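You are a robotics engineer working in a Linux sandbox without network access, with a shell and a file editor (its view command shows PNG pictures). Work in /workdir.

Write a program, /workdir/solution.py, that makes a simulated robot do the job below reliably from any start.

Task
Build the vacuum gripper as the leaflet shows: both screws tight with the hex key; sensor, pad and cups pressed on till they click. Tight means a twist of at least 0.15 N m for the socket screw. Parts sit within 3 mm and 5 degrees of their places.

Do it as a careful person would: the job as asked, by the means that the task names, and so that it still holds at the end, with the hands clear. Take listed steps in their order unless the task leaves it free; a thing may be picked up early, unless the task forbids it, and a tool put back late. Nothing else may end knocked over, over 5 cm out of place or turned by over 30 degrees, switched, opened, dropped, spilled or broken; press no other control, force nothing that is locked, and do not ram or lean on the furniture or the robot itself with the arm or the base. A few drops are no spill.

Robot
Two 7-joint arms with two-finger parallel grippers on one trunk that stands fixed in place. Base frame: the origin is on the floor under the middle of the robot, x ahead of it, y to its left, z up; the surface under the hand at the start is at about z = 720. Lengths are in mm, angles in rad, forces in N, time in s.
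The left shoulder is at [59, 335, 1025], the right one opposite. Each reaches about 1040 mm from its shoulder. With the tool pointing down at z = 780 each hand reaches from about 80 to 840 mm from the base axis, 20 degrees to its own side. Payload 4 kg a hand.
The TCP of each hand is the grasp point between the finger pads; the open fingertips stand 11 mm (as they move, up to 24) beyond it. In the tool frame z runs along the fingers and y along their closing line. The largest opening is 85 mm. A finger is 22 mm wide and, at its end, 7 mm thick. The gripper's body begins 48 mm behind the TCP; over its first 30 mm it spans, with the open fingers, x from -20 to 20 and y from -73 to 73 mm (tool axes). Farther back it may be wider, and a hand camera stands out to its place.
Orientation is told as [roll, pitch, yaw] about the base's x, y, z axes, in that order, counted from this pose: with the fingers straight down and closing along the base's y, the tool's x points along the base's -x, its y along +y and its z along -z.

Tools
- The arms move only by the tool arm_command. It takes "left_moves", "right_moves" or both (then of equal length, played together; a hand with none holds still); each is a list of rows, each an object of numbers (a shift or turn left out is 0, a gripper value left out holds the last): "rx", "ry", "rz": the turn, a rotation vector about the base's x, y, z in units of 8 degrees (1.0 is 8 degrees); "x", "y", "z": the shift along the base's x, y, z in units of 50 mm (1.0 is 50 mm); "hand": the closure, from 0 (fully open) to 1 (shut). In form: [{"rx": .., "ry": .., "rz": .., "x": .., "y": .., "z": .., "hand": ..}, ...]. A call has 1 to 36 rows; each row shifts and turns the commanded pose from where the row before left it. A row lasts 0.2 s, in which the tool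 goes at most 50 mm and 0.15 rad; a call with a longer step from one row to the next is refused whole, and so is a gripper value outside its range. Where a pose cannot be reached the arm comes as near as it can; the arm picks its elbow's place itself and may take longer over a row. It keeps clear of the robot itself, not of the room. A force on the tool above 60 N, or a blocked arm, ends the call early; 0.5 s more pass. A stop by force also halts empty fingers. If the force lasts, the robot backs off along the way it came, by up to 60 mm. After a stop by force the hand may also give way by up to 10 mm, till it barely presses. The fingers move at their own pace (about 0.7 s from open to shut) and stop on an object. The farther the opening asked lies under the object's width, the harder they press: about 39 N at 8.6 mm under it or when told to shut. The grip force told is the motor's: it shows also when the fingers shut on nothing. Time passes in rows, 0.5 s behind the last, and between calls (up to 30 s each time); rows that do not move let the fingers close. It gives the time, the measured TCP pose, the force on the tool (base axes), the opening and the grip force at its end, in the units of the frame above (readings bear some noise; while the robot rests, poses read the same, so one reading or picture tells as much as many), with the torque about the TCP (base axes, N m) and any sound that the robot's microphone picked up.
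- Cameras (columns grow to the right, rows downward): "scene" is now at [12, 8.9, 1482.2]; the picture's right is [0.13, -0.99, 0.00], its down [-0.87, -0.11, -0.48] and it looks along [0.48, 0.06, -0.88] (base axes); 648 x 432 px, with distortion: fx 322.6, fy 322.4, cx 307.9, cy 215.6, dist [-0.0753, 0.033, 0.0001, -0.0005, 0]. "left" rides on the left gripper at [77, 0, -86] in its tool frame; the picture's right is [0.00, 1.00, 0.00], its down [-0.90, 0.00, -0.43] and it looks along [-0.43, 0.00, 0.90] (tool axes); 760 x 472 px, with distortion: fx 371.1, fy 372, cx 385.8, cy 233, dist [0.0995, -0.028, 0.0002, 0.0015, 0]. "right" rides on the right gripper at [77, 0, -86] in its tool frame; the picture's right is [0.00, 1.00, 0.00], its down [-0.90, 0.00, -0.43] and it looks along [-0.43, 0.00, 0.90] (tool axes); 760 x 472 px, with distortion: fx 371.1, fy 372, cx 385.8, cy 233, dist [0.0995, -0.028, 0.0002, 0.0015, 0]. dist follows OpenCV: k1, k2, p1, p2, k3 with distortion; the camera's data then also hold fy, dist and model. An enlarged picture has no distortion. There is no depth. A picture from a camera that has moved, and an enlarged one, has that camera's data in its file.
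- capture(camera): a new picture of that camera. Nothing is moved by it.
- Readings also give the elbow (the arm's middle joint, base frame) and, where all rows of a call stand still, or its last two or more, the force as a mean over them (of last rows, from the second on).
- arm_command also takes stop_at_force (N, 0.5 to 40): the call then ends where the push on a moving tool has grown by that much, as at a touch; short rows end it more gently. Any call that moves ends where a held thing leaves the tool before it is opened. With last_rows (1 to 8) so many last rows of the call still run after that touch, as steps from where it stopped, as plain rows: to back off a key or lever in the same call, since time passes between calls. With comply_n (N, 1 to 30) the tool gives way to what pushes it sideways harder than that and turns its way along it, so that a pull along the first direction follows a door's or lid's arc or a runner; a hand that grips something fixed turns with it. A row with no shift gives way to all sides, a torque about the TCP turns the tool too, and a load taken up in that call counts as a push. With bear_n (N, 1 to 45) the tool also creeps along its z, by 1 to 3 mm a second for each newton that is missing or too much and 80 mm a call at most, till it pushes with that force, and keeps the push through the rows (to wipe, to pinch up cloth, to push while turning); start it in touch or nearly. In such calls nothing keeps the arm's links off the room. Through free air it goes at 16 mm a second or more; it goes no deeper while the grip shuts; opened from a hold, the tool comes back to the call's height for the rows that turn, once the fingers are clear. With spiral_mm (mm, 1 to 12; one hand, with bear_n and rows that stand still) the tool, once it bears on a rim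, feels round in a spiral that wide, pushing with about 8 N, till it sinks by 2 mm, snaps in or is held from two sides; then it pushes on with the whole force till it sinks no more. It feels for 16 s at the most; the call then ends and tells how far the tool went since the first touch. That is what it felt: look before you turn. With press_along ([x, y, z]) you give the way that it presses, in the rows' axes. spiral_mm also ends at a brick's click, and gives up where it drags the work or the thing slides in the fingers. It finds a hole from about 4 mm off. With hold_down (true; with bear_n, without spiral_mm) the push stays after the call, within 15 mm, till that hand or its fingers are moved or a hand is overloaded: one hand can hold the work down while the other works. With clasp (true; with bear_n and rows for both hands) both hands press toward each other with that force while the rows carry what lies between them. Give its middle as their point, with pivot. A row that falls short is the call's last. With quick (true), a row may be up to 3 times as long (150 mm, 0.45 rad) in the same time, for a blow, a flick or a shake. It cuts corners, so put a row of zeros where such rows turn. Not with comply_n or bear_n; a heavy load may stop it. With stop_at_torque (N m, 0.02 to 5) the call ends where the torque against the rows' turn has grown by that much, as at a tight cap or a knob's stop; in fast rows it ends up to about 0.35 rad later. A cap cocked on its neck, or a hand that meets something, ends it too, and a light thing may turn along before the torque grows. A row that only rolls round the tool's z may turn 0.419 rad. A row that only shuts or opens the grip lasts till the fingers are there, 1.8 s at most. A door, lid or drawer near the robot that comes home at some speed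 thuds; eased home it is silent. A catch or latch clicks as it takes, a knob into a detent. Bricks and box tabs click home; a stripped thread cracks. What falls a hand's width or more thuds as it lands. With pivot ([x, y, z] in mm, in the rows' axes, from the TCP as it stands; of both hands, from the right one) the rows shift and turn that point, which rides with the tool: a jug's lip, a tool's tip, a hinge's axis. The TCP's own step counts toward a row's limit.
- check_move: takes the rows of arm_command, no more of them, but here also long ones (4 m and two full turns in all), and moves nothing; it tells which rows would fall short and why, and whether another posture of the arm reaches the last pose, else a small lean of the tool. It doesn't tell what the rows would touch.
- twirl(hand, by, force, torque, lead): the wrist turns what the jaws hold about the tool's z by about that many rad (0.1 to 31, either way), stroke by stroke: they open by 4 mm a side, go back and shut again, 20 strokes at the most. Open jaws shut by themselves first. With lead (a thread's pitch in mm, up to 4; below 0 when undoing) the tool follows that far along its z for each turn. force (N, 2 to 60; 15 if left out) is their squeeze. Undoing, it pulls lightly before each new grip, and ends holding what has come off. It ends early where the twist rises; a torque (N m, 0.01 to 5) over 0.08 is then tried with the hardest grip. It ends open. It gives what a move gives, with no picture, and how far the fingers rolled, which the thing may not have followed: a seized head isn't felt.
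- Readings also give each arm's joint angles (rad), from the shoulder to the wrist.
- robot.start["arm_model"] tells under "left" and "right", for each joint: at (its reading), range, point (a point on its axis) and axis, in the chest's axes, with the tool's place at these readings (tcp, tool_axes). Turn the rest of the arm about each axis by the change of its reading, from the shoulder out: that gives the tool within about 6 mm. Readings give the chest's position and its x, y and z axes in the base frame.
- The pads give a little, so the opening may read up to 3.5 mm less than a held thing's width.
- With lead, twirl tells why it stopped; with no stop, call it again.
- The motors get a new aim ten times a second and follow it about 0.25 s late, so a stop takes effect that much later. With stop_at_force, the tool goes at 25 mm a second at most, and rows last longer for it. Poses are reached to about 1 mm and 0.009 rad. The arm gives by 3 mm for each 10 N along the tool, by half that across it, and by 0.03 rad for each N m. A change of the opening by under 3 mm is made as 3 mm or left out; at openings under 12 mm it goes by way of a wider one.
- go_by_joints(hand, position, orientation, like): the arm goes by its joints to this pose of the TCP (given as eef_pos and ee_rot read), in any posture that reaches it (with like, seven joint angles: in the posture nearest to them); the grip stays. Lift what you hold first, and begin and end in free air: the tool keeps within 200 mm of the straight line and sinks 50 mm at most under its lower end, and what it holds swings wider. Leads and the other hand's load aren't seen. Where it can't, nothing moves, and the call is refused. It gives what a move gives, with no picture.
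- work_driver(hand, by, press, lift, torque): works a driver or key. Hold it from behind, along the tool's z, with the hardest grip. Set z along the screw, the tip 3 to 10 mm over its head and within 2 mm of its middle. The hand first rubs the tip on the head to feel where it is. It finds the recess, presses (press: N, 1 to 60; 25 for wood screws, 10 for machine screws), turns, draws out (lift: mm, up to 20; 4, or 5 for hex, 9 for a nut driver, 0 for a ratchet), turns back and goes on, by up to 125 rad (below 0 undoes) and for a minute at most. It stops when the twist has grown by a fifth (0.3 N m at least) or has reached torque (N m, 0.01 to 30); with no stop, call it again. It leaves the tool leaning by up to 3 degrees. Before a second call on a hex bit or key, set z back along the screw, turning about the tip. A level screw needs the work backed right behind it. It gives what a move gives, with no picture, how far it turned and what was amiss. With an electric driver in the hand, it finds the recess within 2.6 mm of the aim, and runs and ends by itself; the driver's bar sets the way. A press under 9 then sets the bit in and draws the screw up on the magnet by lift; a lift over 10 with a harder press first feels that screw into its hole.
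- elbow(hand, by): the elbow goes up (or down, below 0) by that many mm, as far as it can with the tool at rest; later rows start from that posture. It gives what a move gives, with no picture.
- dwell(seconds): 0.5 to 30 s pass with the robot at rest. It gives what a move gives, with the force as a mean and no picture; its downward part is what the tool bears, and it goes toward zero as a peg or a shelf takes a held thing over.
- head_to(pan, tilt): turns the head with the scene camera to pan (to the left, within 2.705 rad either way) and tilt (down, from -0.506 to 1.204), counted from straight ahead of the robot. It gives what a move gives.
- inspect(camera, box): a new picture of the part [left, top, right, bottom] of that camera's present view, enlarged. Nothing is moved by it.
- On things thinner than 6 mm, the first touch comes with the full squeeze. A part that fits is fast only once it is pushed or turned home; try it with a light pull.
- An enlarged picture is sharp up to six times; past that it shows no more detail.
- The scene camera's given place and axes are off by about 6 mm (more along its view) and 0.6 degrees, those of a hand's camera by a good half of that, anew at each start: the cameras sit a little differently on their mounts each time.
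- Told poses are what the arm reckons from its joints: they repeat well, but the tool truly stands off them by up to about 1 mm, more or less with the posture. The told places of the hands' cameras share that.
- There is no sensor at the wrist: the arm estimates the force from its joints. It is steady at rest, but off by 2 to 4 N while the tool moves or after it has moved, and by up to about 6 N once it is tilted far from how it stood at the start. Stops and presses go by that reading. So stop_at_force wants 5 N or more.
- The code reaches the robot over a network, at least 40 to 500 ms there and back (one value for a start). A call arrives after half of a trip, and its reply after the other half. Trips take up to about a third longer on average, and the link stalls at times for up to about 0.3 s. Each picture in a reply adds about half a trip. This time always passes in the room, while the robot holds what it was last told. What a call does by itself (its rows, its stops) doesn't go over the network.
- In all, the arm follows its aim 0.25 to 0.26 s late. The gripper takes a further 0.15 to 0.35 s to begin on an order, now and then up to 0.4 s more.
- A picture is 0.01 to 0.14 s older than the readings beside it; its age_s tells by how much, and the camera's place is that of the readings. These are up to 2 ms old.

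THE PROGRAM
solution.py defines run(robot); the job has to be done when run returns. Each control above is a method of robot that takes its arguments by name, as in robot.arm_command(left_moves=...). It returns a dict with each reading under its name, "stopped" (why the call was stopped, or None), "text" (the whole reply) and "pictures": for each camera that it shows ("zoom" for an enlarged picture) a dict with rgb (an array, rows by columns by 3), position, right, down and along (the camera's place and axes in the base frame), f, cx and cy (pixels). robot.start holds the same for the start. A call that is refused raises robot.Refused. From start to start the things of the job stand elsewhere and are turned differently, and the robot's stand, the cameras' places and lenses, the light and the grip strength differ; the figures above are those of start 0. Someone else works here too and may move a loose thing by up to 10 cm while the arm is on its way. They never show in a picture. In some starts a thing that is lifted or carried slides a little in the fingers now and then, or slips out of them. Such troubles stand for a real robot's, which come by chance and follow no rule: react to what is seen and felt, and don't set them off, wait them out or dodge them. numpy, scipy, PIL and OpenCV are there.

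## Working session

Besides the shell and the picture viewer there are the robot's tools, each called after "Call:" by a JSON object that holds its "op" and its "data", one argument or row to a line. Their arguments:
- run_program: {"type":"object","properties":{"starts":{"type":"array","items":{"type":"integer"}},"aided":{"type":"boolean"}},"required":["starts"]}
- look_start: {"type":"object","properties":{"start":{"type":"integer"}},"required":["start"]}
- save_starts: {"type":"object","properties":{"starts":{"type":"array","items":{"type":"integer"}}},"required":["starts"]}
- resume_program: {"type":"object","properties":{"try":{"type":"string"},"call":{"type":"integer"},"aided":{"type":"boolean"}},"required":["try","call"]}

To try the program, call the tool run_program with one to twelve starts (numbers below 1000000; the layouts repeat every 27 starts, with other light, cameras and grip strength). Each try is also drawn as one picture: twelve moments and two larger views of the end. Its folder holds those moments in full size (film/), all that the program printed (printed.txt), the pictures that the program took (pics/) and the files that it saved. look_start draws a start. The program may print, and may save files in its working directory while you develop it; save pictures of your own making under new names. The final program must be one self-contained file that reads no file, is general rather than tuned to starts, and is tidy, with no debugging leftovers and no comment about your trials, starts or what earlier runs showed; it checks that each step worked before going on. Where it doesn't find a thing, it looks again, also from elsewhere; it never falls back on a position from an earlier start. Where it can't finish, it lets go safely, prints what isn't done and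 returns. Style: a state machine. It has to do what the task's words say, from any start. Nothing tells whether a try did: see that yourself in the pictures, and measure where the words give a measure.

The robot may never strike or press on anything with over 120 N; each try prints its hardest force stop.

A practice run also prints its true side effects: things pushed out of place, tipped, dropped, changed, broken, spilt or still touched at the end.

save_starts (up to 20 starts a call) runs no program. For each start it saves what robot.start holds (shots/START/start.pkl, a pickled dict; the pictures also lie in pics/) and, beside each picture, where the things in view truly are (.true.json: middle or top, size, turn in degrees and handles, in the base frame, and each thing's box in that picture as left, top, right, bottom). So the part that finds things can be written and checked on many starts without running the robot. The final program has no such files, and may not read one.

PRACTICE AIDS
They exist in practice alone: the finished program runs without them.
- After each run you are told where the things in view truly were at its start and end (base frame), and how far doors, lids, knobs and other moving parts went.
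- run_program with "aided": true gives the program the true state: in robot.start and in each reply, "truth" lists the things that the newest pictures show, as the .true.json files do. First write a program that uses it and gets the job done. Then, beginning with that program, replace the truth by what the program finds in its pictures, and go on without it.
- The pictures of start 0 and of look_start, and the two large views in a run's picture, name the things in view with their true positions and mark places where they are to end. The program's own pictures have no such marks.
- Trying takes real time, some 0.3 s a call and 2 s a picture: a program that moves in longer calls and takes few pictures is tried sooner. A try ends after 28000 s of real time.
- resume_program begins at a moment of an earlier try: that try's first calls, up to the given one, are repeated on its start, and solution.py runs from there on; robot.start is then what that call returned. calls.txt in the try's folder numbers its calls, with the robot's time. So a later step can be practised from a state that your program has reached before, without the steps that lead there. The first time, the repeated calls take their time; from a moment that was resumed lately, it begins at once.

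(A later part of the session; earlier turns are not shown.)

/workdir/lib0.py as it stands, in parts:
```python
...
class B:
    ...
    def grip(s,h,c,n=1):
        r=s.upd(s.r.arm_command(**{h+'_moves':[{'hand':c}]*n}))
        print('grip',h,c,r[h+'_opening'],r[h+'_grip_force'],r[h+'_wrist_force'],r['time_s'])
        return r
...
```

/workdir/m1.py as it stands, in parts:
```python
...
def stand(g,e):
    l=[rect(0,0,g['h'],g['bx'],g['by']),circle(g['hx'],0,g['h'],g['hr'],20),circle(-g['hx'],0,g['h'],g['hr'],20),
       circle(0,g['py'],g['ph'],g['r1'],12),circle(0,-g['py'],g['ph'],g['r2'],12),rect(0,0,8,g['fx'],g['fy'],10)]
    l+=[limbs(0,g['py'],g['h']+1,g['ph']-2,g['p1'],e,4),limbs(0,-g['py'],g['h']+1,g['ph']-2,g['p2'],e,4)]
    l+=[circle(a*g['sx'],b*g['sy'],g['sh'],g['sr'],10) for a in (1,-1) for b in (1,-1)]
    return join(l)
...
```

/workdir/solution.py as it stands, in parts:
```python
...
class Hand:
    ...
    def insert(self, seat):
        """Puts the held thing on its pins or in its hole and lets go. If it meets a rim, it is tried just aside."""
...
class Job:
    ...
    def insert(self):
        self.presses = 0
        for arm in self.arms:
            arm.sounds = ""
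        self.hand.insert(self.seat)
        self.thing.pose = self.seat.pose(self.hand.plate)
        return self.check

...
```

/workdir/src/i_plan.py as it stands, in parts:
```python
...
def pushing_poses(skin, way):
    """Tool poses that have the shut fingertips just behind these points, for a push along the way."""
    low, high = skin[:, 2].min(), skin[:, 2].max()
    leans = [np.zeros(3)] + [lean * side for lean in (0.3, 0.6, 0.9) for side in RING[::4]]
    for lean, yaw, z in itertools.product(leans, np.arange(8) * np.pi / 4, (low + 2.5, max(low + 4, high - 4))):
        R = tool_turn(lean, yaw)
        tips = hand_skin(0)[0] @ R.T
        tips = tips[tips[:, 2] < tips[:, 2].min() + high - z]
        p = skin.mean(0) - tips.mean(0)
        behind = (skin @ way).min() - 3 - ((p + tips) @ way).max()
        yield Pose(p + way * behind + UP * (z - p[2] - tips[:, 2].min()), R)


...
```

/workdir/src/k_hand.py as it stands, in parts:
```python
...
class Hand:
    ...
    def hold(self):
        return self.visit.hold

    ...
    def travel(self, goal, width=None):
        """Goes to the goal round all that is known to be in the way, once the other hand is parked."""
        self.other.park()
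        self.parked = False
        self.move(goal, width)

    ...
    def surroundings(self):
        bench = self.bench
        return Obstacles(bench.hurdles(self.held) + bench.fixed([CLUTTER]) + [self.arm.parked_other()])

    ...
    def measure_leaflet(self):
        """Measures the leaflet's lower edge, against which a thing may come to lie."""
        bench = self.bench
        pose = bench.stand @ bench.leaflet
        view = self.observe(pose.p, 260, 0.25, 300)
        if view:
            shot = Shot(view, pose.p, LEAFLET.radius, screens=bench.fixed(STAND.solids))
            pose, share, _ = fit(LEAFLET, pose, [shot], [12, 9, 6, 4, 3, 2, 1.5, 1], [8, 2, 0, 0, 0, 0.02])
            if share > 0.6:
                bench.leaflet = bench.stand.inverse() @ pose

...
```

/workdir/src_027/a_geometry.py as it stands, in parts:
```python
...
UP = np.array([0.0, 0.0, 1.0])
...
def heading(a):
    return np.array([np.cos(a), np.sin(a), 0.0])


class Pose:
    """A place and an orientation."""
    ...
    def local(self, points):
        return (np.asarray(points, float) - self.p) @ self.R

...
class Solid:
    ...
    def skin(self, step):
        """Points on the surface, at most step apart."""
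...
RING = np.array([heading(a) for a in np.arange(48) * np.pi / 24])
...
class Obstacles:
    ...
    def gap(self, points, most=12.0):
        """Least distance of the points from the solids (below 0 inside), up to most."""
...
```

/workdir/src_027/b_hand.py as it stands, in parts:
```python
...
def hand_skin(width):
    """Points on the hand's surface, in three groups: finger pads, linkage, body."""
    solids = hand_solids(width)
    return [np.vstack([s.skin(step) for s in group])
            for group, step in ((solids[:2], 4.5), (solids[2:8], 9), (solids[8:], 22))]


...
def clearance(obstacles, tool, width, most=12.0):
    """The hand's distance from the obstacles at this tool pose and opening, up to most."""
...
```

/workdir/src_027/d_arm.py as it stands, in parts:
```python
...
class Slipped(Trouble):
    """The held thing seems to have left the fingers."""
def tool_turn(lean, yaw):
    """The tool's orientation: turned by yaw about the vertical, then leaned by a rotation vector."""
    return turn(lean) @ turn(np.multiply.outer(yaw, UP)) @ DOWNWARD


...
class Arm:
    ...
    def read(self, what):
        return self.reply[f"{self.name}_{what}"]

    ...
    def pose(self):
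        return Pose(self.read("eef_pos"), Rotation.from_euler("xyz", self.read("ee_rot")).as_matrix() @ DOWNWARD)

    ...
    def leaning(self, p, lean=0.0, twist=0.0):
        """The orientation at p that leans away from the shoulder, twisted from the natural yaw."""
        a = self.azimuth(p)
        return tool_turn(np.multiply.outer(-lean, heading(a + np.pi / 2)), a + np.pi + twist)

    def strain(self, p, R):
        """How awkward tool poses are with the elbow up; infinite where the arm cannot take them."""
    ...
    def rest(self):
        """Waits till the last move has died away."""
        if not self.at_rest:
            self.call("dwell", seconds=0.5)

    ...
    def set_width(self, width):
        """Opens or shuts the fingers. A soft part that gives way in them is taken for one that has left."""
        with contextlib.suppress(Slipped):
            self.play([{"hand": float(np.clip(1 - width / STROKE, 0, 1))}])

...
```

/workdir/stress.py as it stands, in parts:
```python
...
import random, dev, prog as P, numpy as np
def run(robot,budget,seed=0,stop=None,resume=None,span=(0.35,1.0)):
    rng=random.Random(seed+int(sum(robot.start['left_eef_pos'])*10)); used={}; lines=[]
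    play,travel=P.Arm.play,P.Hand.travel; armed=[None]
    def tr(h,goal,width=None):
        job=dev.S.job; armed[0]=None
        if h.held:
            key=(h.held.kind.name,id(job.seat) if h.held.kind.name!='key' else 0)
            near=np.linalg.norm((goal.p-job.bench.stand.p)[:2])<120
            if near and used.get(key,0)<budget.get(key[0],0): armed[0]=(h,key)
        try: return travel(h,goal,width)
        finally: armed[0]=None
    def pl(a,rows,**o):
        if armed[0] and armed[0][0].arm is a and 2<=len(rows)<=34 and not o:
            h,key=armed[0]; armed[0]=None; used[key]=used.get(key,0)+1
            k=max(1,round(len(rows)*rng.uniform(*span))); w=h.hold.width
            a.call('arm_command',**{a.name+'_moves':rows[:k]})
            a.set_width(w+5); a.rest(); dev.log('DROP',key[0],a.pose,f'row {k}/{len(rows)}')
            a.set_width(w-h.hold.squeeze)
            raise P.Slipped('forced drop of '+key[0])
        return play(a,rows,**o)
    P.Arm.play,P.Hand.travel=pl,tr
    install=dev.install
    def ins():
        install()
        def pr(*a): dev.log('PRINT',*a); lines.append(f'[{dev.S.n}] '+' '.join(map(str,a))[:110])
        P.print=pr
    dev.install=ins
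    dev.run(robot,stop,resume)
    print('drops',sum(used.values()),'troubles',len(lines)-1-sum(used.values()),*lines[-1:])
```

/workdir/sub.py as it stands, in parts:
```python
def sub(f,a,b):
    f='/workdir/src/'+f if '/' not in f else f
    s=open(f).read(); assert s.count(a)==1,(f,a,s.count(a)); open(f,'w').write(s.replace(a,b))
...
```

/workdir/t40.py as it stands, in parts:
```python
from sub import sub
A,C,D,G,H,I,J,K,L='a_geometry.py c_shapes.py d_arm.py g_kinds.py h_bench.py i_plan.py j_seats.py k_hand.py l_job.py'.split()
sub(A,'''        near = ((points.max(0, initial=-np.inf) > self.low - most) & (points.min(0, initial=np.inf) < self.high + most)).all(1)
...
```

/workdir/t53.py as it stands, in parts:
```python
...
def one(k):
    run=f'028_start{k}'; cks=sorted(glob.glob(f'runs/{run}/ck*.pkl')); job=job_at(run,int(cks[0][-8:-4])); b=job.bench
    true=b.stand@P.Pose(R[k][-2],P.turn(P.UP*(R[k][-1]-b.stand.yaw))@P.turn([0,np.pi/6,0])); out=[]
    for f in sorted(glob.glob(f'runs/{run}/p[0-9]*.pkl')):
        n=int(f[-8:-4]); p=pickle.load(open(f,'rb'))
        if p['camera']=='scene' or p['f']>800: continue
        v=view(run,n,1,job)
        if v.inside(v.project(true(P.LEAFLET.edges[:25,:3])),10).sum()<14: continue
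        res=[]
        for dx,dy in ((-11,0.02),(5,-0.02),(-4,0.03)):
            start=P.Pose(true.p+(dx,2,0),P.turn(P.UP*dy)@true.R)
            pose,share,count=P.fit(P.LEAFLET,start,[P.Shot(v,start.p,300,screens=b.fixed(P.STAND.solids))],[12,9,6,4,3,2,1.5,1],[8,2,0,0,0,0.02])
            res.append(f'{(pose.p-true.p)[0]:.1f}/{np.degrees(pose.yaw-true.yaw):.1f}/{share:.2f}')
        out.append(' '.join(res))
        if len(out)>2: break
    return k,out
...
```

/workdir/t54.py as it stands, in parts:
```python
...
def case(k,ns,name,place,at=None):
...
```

```bash
cd /workdir && sed -n 1,169p src/a_geometry.py | grep -n -A42 "^class Obstacles"; grep -n "^RING" src/*.py; cat > t55.py <<'E'
from t54 import *
from prog import *
job,t,seat=case(17,(),'collar',0,1590); bench=job.bench; arms=job.arms
obstacles=bench.obstacles(t); skin=t.pose(t.kind.shape.skin)
least=min(obstacles.gap(skin+UP),0.5)-0.8; print('least',least,bench.stand.local(t.middle))
rng=np.random.default_rng(0)
for way in RING[::3]:
    shifts=list(itertools.takewhile(lambda s:obstacles.gap(skin+UP+s)>least,np.arange(4,61,4)[:,None]*way))
    ok=[]
    if len(shifts)>2:
      for i in range(3000):
        lean=rng.uniform(0,1.25)*heading(rng.uniform(0,6.28)); R=tool_turn(lean,rng.uniform(0,6.28))
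        z=skin[:,2].min()+rng.uniform(2,7); tips=hand_skin(0)[0]@R.T; tips=tips[tips[:,2]<tips[:,2].min()+skin[:,2].max()-z]
        p=skin.mean(0)-tips.mean(0)+rng.uniform(-6,6)*np.cross(UP,way); behind=(skin@way).min()-3-((p+tips)@way).max()
        tool=Pose(p+way*behind+UP*(z-p[2]-tips[:,2].min()),R)
        s=[a.strain(tool.p,tool.R) for a in arms]
        if min(s)<np.inf and all(clearance(obstacles,tool+-b*tool.axis,0,3)>1.2 for b in (0,10,25,45)):
            n=len(list(itertools.takewhile(lambda sh:clearance(obstacles,tool+sh,0,3)>1.2,shifts)))
            if n>2: ok.append((round(float(min(s)),1),n,dev.fmt(tool)))
    print(way.round(1),len(shifts),len(ok),sorted(ok)[:3])
E
python3 t55.py
```

```text
128:class Obstacles:
129-    """A set of solids, arranged for distance queries."""
130-
131-    def __init__(self, solids):
132-        self.p = np.array([s.pose.p for s in solids])
133-        self.R = np.array([s.pose.R for s in solids])
134-        self.half = np.array([s.half for s in solids])
135-        self.round = np.array([s.round for s in solids])
136-        reach = (abs(self.R) @ self.half[..., None])[..., 0]
137-        self.low, self.high = self.p - reach, self.p + reach
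138-        sides = np.array([(x, y, z) for x in (-1, 1) for y in (-1, 1) for z in (-1, 1)], float)
139-        half = self.half * np.where(self.round[:, None], [0.71, 0.71, 1], 1)
140-        self.corners = ((sides * half[:, None]) @ self.R.transpose(0, 2, 1) + self.p[:, None]).reshape(-1, 3)
141-
142-    def gap(self, points, most=12.0):
143-        """Least distance of the points from the solids (below 0 inside), up to most."""
144-        low, high = points.min(0, initial=np.inf), points.max(0, initial=-np.inf)
145-        near = ((high > self.low - most) & (low < self.high + most)).all(1)
146-        if not near.any():
147-            return most
148-        local = (points[None] - self.p[near, None]) @ self.R[near]
149-        d = abs(local) - self.half[near, None]
150-        rounds = self.round[near]
151-        d[rounds, :, 0] = np.hypot(local[rounds, :, 0], local[rounds, :, 1]) - self.half[near][rounds, :1]
152-        d[rounds, :, 1] = -1e3
153-        outside = np.maximum(d, 0)
154-        return min(most, float((np.sqrt((outside * outside).sum(2)) + np.minimum(d.max(2), 0)).min()))
155-
156-    def hide(self, points, eye):
157-        """Which of the points the solids hide from the eye."""
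158-        o = (points[None] - self.p[:, None]) @ self.R
159-        d = (eye - self.p[:, None]) @ self.R - o + 1e-9
160-        half = np.maximum(self.half[:, None] - 0.3, 0.01)
161-        t0, t1 = (-half - o) / d, (half - o) / d
162-        first, last = np.minimum(t0, t1).max(2), np.maximum(t0, t1).min(2)
163-        a, b = (d[..., :2] ** 2).sum(2), (o[..., :2] * d[..., :2]).sum(2)
164-        root = np.sqrt(np.maximum(b * b - a * ((o[..., :2] ** 2).sum(2) - half[..., 0] ** 2), 0))
165-        first = np.where(self.round[:, None], np.maximum(first, (-b - root) / a), first)
166-        last = np.where(self.round[:, None], np.minimum(last, (-b + root) / a), last)
167-        return ((last > np.maximum(first, 0)) & (first < 1)).any(0)
168-
169-
src/a_geometry.py:117:RING = np.array([heading(a) for a in np.arange(48) * np.pi / 24])
17 collar <704.0 14.6 720.0 t0@-87 y0>
least -1.9248411980505822 [57.9 44.3  5. ]
[1. 0. 0.] 15 0 []
[0.9 0.4 0. ] 15 0 []
[0.7 0.7 0. ] 15 0 []
[0.4 0.9 0. ] 15 0 []
[0. 1. 0.] 15 0 []
[-0.4  0.9  0. ] 0 0 []
[-0.7  0.7  0. ] 0 0 []
[-0.9  0.4  0. ] 0 0 []
[-1.  0.  0.] 0 0 []
[-0.9 -0.4  0. ] 0 0 []
[-0.7 -0.7  0. ] 0 0 []
[-0.4 -0.9  0. ] 0 0 []
[-0. -1.  0.] 15 1 [(1.0, 3, '<712.5 43.0 748.4 t135@-103 y-34>')]
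[ 0.4 -0.9  0. ] 15 0 []
[ 0.7 -0.7  0. ] 15 0 []
[ 0.9 -0.4  0. ] 15 0 []
```

```bash
cd /workdir && python3 - <<'E'
from sub import *
sub('k_hand.py','[12, 9, 6, 4, 3, 2, 1.5, 1], [8, 2, 0, 0, 0, 0.02])','[16, 12, 8, 5, 3, 2, 1.5, 1], [9, 2, 0, 0, 0, 0.02])')
sub('i_plan.py','''        p = skin.mean(0) - tips.mean(0)
        behind = (skin @ way).min() - 3 - ((p + tips) @ way).max()
''','''        met = skin[skin[:, 2] > min(z, high) - 3]
        p = met.mean(0) - tips.mean(0)
        behind = (met @ way).min() - 3 - ((p + tips) @ way).max()
''')
s=open('stress.py').read()
s=s.replace("def run(robot,budget,seed=0,stop=None,resume=None,span=(0.35,1.0)):","def run(robot,budget,seed=0,stop=None,resume=None,span=(0.35,1.0),leaf=()):")
s=s.replace("""            if near and used.get(key,0)<budget.get(key[0],0): armed[0]=(h,key)
""","""            if near and key[0] in leaf and used.get(key[0],0)<leaf[key[0]]:
                used[key[0]]=used.get(key[0],0)+1; b=job.bench; ob=h.surroundings(); best=(np.inf,None)
                y=float(np.clip((b.stand@b.leaflet).local(b.stand.p)[1]+rng.uniform(-130,130),-190,190))
                for _ in range(300):
                    at=(b.stand@b.leaflet)((-h.held.kind.shape.radius-rng.uniform(12,22),y,rng.uniform(5,30)))
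                    R=h.arm.leaning(at,rng.uniform(0.1,0.8),rng.uniform(-2,2)); pose=P.Pose(at-R@h.grip(h.held.kind.shape.middle),R)
                    c=float(h.arm.strain(pose.p,R))+0.02*at[2]
                    if c<best[0] and h.gap(ob,pose,h.hold.width+5)>2: best=(c,pose)
                if best[1] is not None:
                    travel(h,best[1]); a=h.arm; w=h.hold.width
                    a.set_width(w+5); a.rest(); dev.log('DROP leaflet',key[0],a.pose); a.set_width(w-h.hold.squeeze)
                    raise P.Slipped('forced drop of '+key[0])
                dev.log('no place to drop')
            if near and used.get(key,0)<budget.get(key[0],0): armed[0]=(h,key)
""")
open('stress.py','w').write(s)
E
cat exp_028.py; sed -i 's/\[12,9,6,4,3,2,1.5,1\],\[8,2/[16,12,8,5,3,2,1.5,1],[9,2/; s/((-11,0.02)/((-14,0.02)/' t53.py; python3 t53.py | cut -c1-140; (timeout 500 python3 -u mock.py 016_start3 260 3 0.12 2>&1 | tail -5); cat mock.py | head -30
```

```text
import sys
sys.path.insert(0,'/workdir')
import stress
def run(robot): stress.run(robot,dict(gasket=2,plate=2,screw=1,key=1,sensor=1,pad=1,spring=1,collar=1,cup=1))
2 0.0/-0.2/0.96 -0.0/-0.2/1.00 0.1/-0.1/0.96 | 0.4/-0.1/1.00 0.2/-0.2/1.00 0.4/-0.0/1.00 | -0.5/-0.0/1.00 -0.6/-0.1/1.00 -0.4/0.0/1.00
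3 1.0/0.3/1.00 1.0/0.2/1.00 1.0/0.3/1.00 | -0.6/0.4/1.00 -0.6/0.3/1.00 -0.6/0.4/1.00 | -0.9/0.3/1.00 -0.7/0.2/1.00 -0.9/0.3/1.00
5 0.5/0.1/1.00 0.4/0.0/1.00 0.5/0.1/1.00 | 0.0/0.2/0.90 0.2/0.1/1.00 0.0/0.2/0.90 | -0.1/0.2/1.00 -0.1/0.1/1.00 -0.0/0.2/1.00
6 0.1/0.5/0.93 0.0/0.3/1.00 0.2/0.5/0.93 | -0.3/0.3/1.00 -0.1/0.3/1.00 -0.4/0.4/1.00 | 0.3/0.3/1.00 0.2/0.2/1.00 0.4/0.3/1.00
7 0.3/-0.1/0.86 0.2/-0.1/1.00 0.4/-0.0/0.88 | -0.7/-0.0/0.75 0.2/-0.6/1.00 -0.7/0.1/0.70 | 0.5/-0.0/1.00 0.3/-0.1/1.00 0.6/0.0/1.00
9 0.1/0.1/1.00 0.1/0.1/1.00 0.1/0.1/0.92 | -0.4/0.2/1.00 -0.1/-0.0/1.00 -0.2/0.1/0.95 | 0.0/0.0/1.00 -0.0/-0.0/1.00 0.0/0.1/1.00
10 -0.0/0.2/1.00 0.1/0.1/1.00 -0.0/0.2/1.00 | -0.2/0.2/1.00 -0.0/0.1/1.00 -0.3/0.3/1.00 | -0.0/0.2/1.00 0.1/0.1/1.00 -0.0/0.2/1.00
14 0.3/-0.0/1.00 0.2/-0.1/1.00 0.3/-0.0/1.00 | 0.0/-0.0/1.00 -0.0/-0.1/1.00 0.0/-0.0/1.00 | -0.4/-0.1/1.00 -0.5/-0.1/1.00 -0.4/-0.1/1.00
17 -1.1/0.3/0.91 -1.0/0.2/1.00 -1.1/0.3/0.88 | -0.1/0.6/1.00 -0.0/0.6/1.00 -0.1/0.6/1.00 | -3.0/0.7/1.00 -2.5/0.5/1.00 -3.1/0.8/0.82
19 -0.3/0.1/1.00 -0.3/-0.0/1.00 -0.3/0.1/1.00 | 0.1/-0.1/1.00 0.1/-0.2/1.00 0.1/-0.1/1.00 | -0.6/0.1/1.00 -0.4/0.0/1.00 -0.6/0.1/1.00
21 -0.4/0.1/1.00 -0.4/0.0/1.00 -0.4/0.1/1.00 | 0.1/0.1/1.00 0.1/0.0/1.00 0.1/0.1/1.00 | -0.2/0.4/0.80 1.2/-0.1/1.00 -0.8/0.8/0.67
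24 0.3/0.2/1.00 0.5/0.1/1.00 0.2/0.2/1.00 | -0.3/0.2/1.00 -0.3/0.2/1.00 -0.3/0.2/0.81 | -0.8/0.7/1.00 0.1/-0.4/1.00 -1.0/0.9/1.00
[278 433s] pick: the spring is not seen where it was
[294 433s] pick: the fingers did not get the spring
[450 433s] pick: the cup is not seen where it was
[484 433s] pick: the cup is not seen where it was
[569 433s] The gripper is built.
"""Ideal kinematic robot with blind vision, to exercise code paths."""
from rv import *
import sys,os,random
from scipy.spatial.transform import Rotation
run,n,seed=sys.argv[1],int(sys.argv[2]),int(sys.argv[3]); random.seed(seed); pf=float(sys.argv[4])
class Fake:
    class Refused(Exception): pass
    def rep(s,**k): return dict(s.r,stopped=k.get('stopped'),text=k.get('text',''),turned=12.)
    def arm_command(s,stop_at_force=None,**k):
        for h in ('left','right'):
            rows=k.get(h+'_moves',[])
            if stop_at_force and random.random()<pf: rows=rows[:len(rows)//2]
            for row in rows:
                s.r[h+'_eef_pos']=list(np.array(s.r[h+'_eef_pos'])+50*np.array([row.get(a,0) for a in 'xyz']))
                s.r[h+'_ee_rot']=list((Rotation.from_rotvec(np.radians(8)*np.array([row.get(a,0) for a in ('rx','ry','rz')]))*Rotation.from_euler('xyz',s.r[h+'_ee_rot'])).as_euler('xyz'))
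                if 'hand' in row:
                    H=getattr(job,h); w=85*(1-row['hand']); s.r[h+'_opening']=job.take.hold.width-1 if job.take and abs(w-(job.take.hold.width-job.take.hold.squeeze))<.1 and w<s.r[h+'_opening'] and random.random()>pf/2 else w; s.r[h+'_grip_force']=30
                if getattr(job,h).held and random.random()<pf/60: s.r[h+'_opening']=0; return s.rep(stopped='the held thing left the tool')
        return s.rep(text='heard: snap' if s.r['left_opening']*s.r['right_opening']==0 and random.random()>pf*3 else '')
    def dwell(s,**k): return s.rep()
    def elbow(s,**k): return s.rep()
    def work_driver(s,**k):
        x=random.random()
        if x<pf: return s.rep(stopped='no recess')
        if x<0.6: return s.rep()
        s.r['right_eef_pos']=[*s.r['right_eef_pos'][:2],873]; return s.rep(stopped='the twist has grown')
    def inspect(s,camera,box):
        h=getattr(job,camera); c=h.arm.pose@h.camera.mount; z=760/(box[2]-box[0])
        return dict(text='',pictures=dict(zoom=dict(rgb=np.random.randint(90,100,(472,760,3)),position=c.p,right=c.R[:,0],down=c.R[:,1],along=c.R[:,2],f=371*z,cx=(386-box[0])*z,cy=(233-box[1])*z)))
F=Fake(); dev.S.rb=dev.Robot.__new__(dev.Robot); dev.S.rb._r=F; dev.S.rb.Refused=F.Refused
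```

```bash
cd /workdir && cat > exp_029.py <<'E'
import sys
sys.path.insert(0,'/workdir')
import stress
def run(robot): stress.run(robot,dict(gasket=2,plate=1),seed=5,span=(0.6,1.0),leaf=dict(screw=1,sensor=1,spring=1,collar=2,cup=2))
E
cp exp_029.py solution.py; ls KEEP; awk 'length>120' src/*.py
```

```text
KEEP
```

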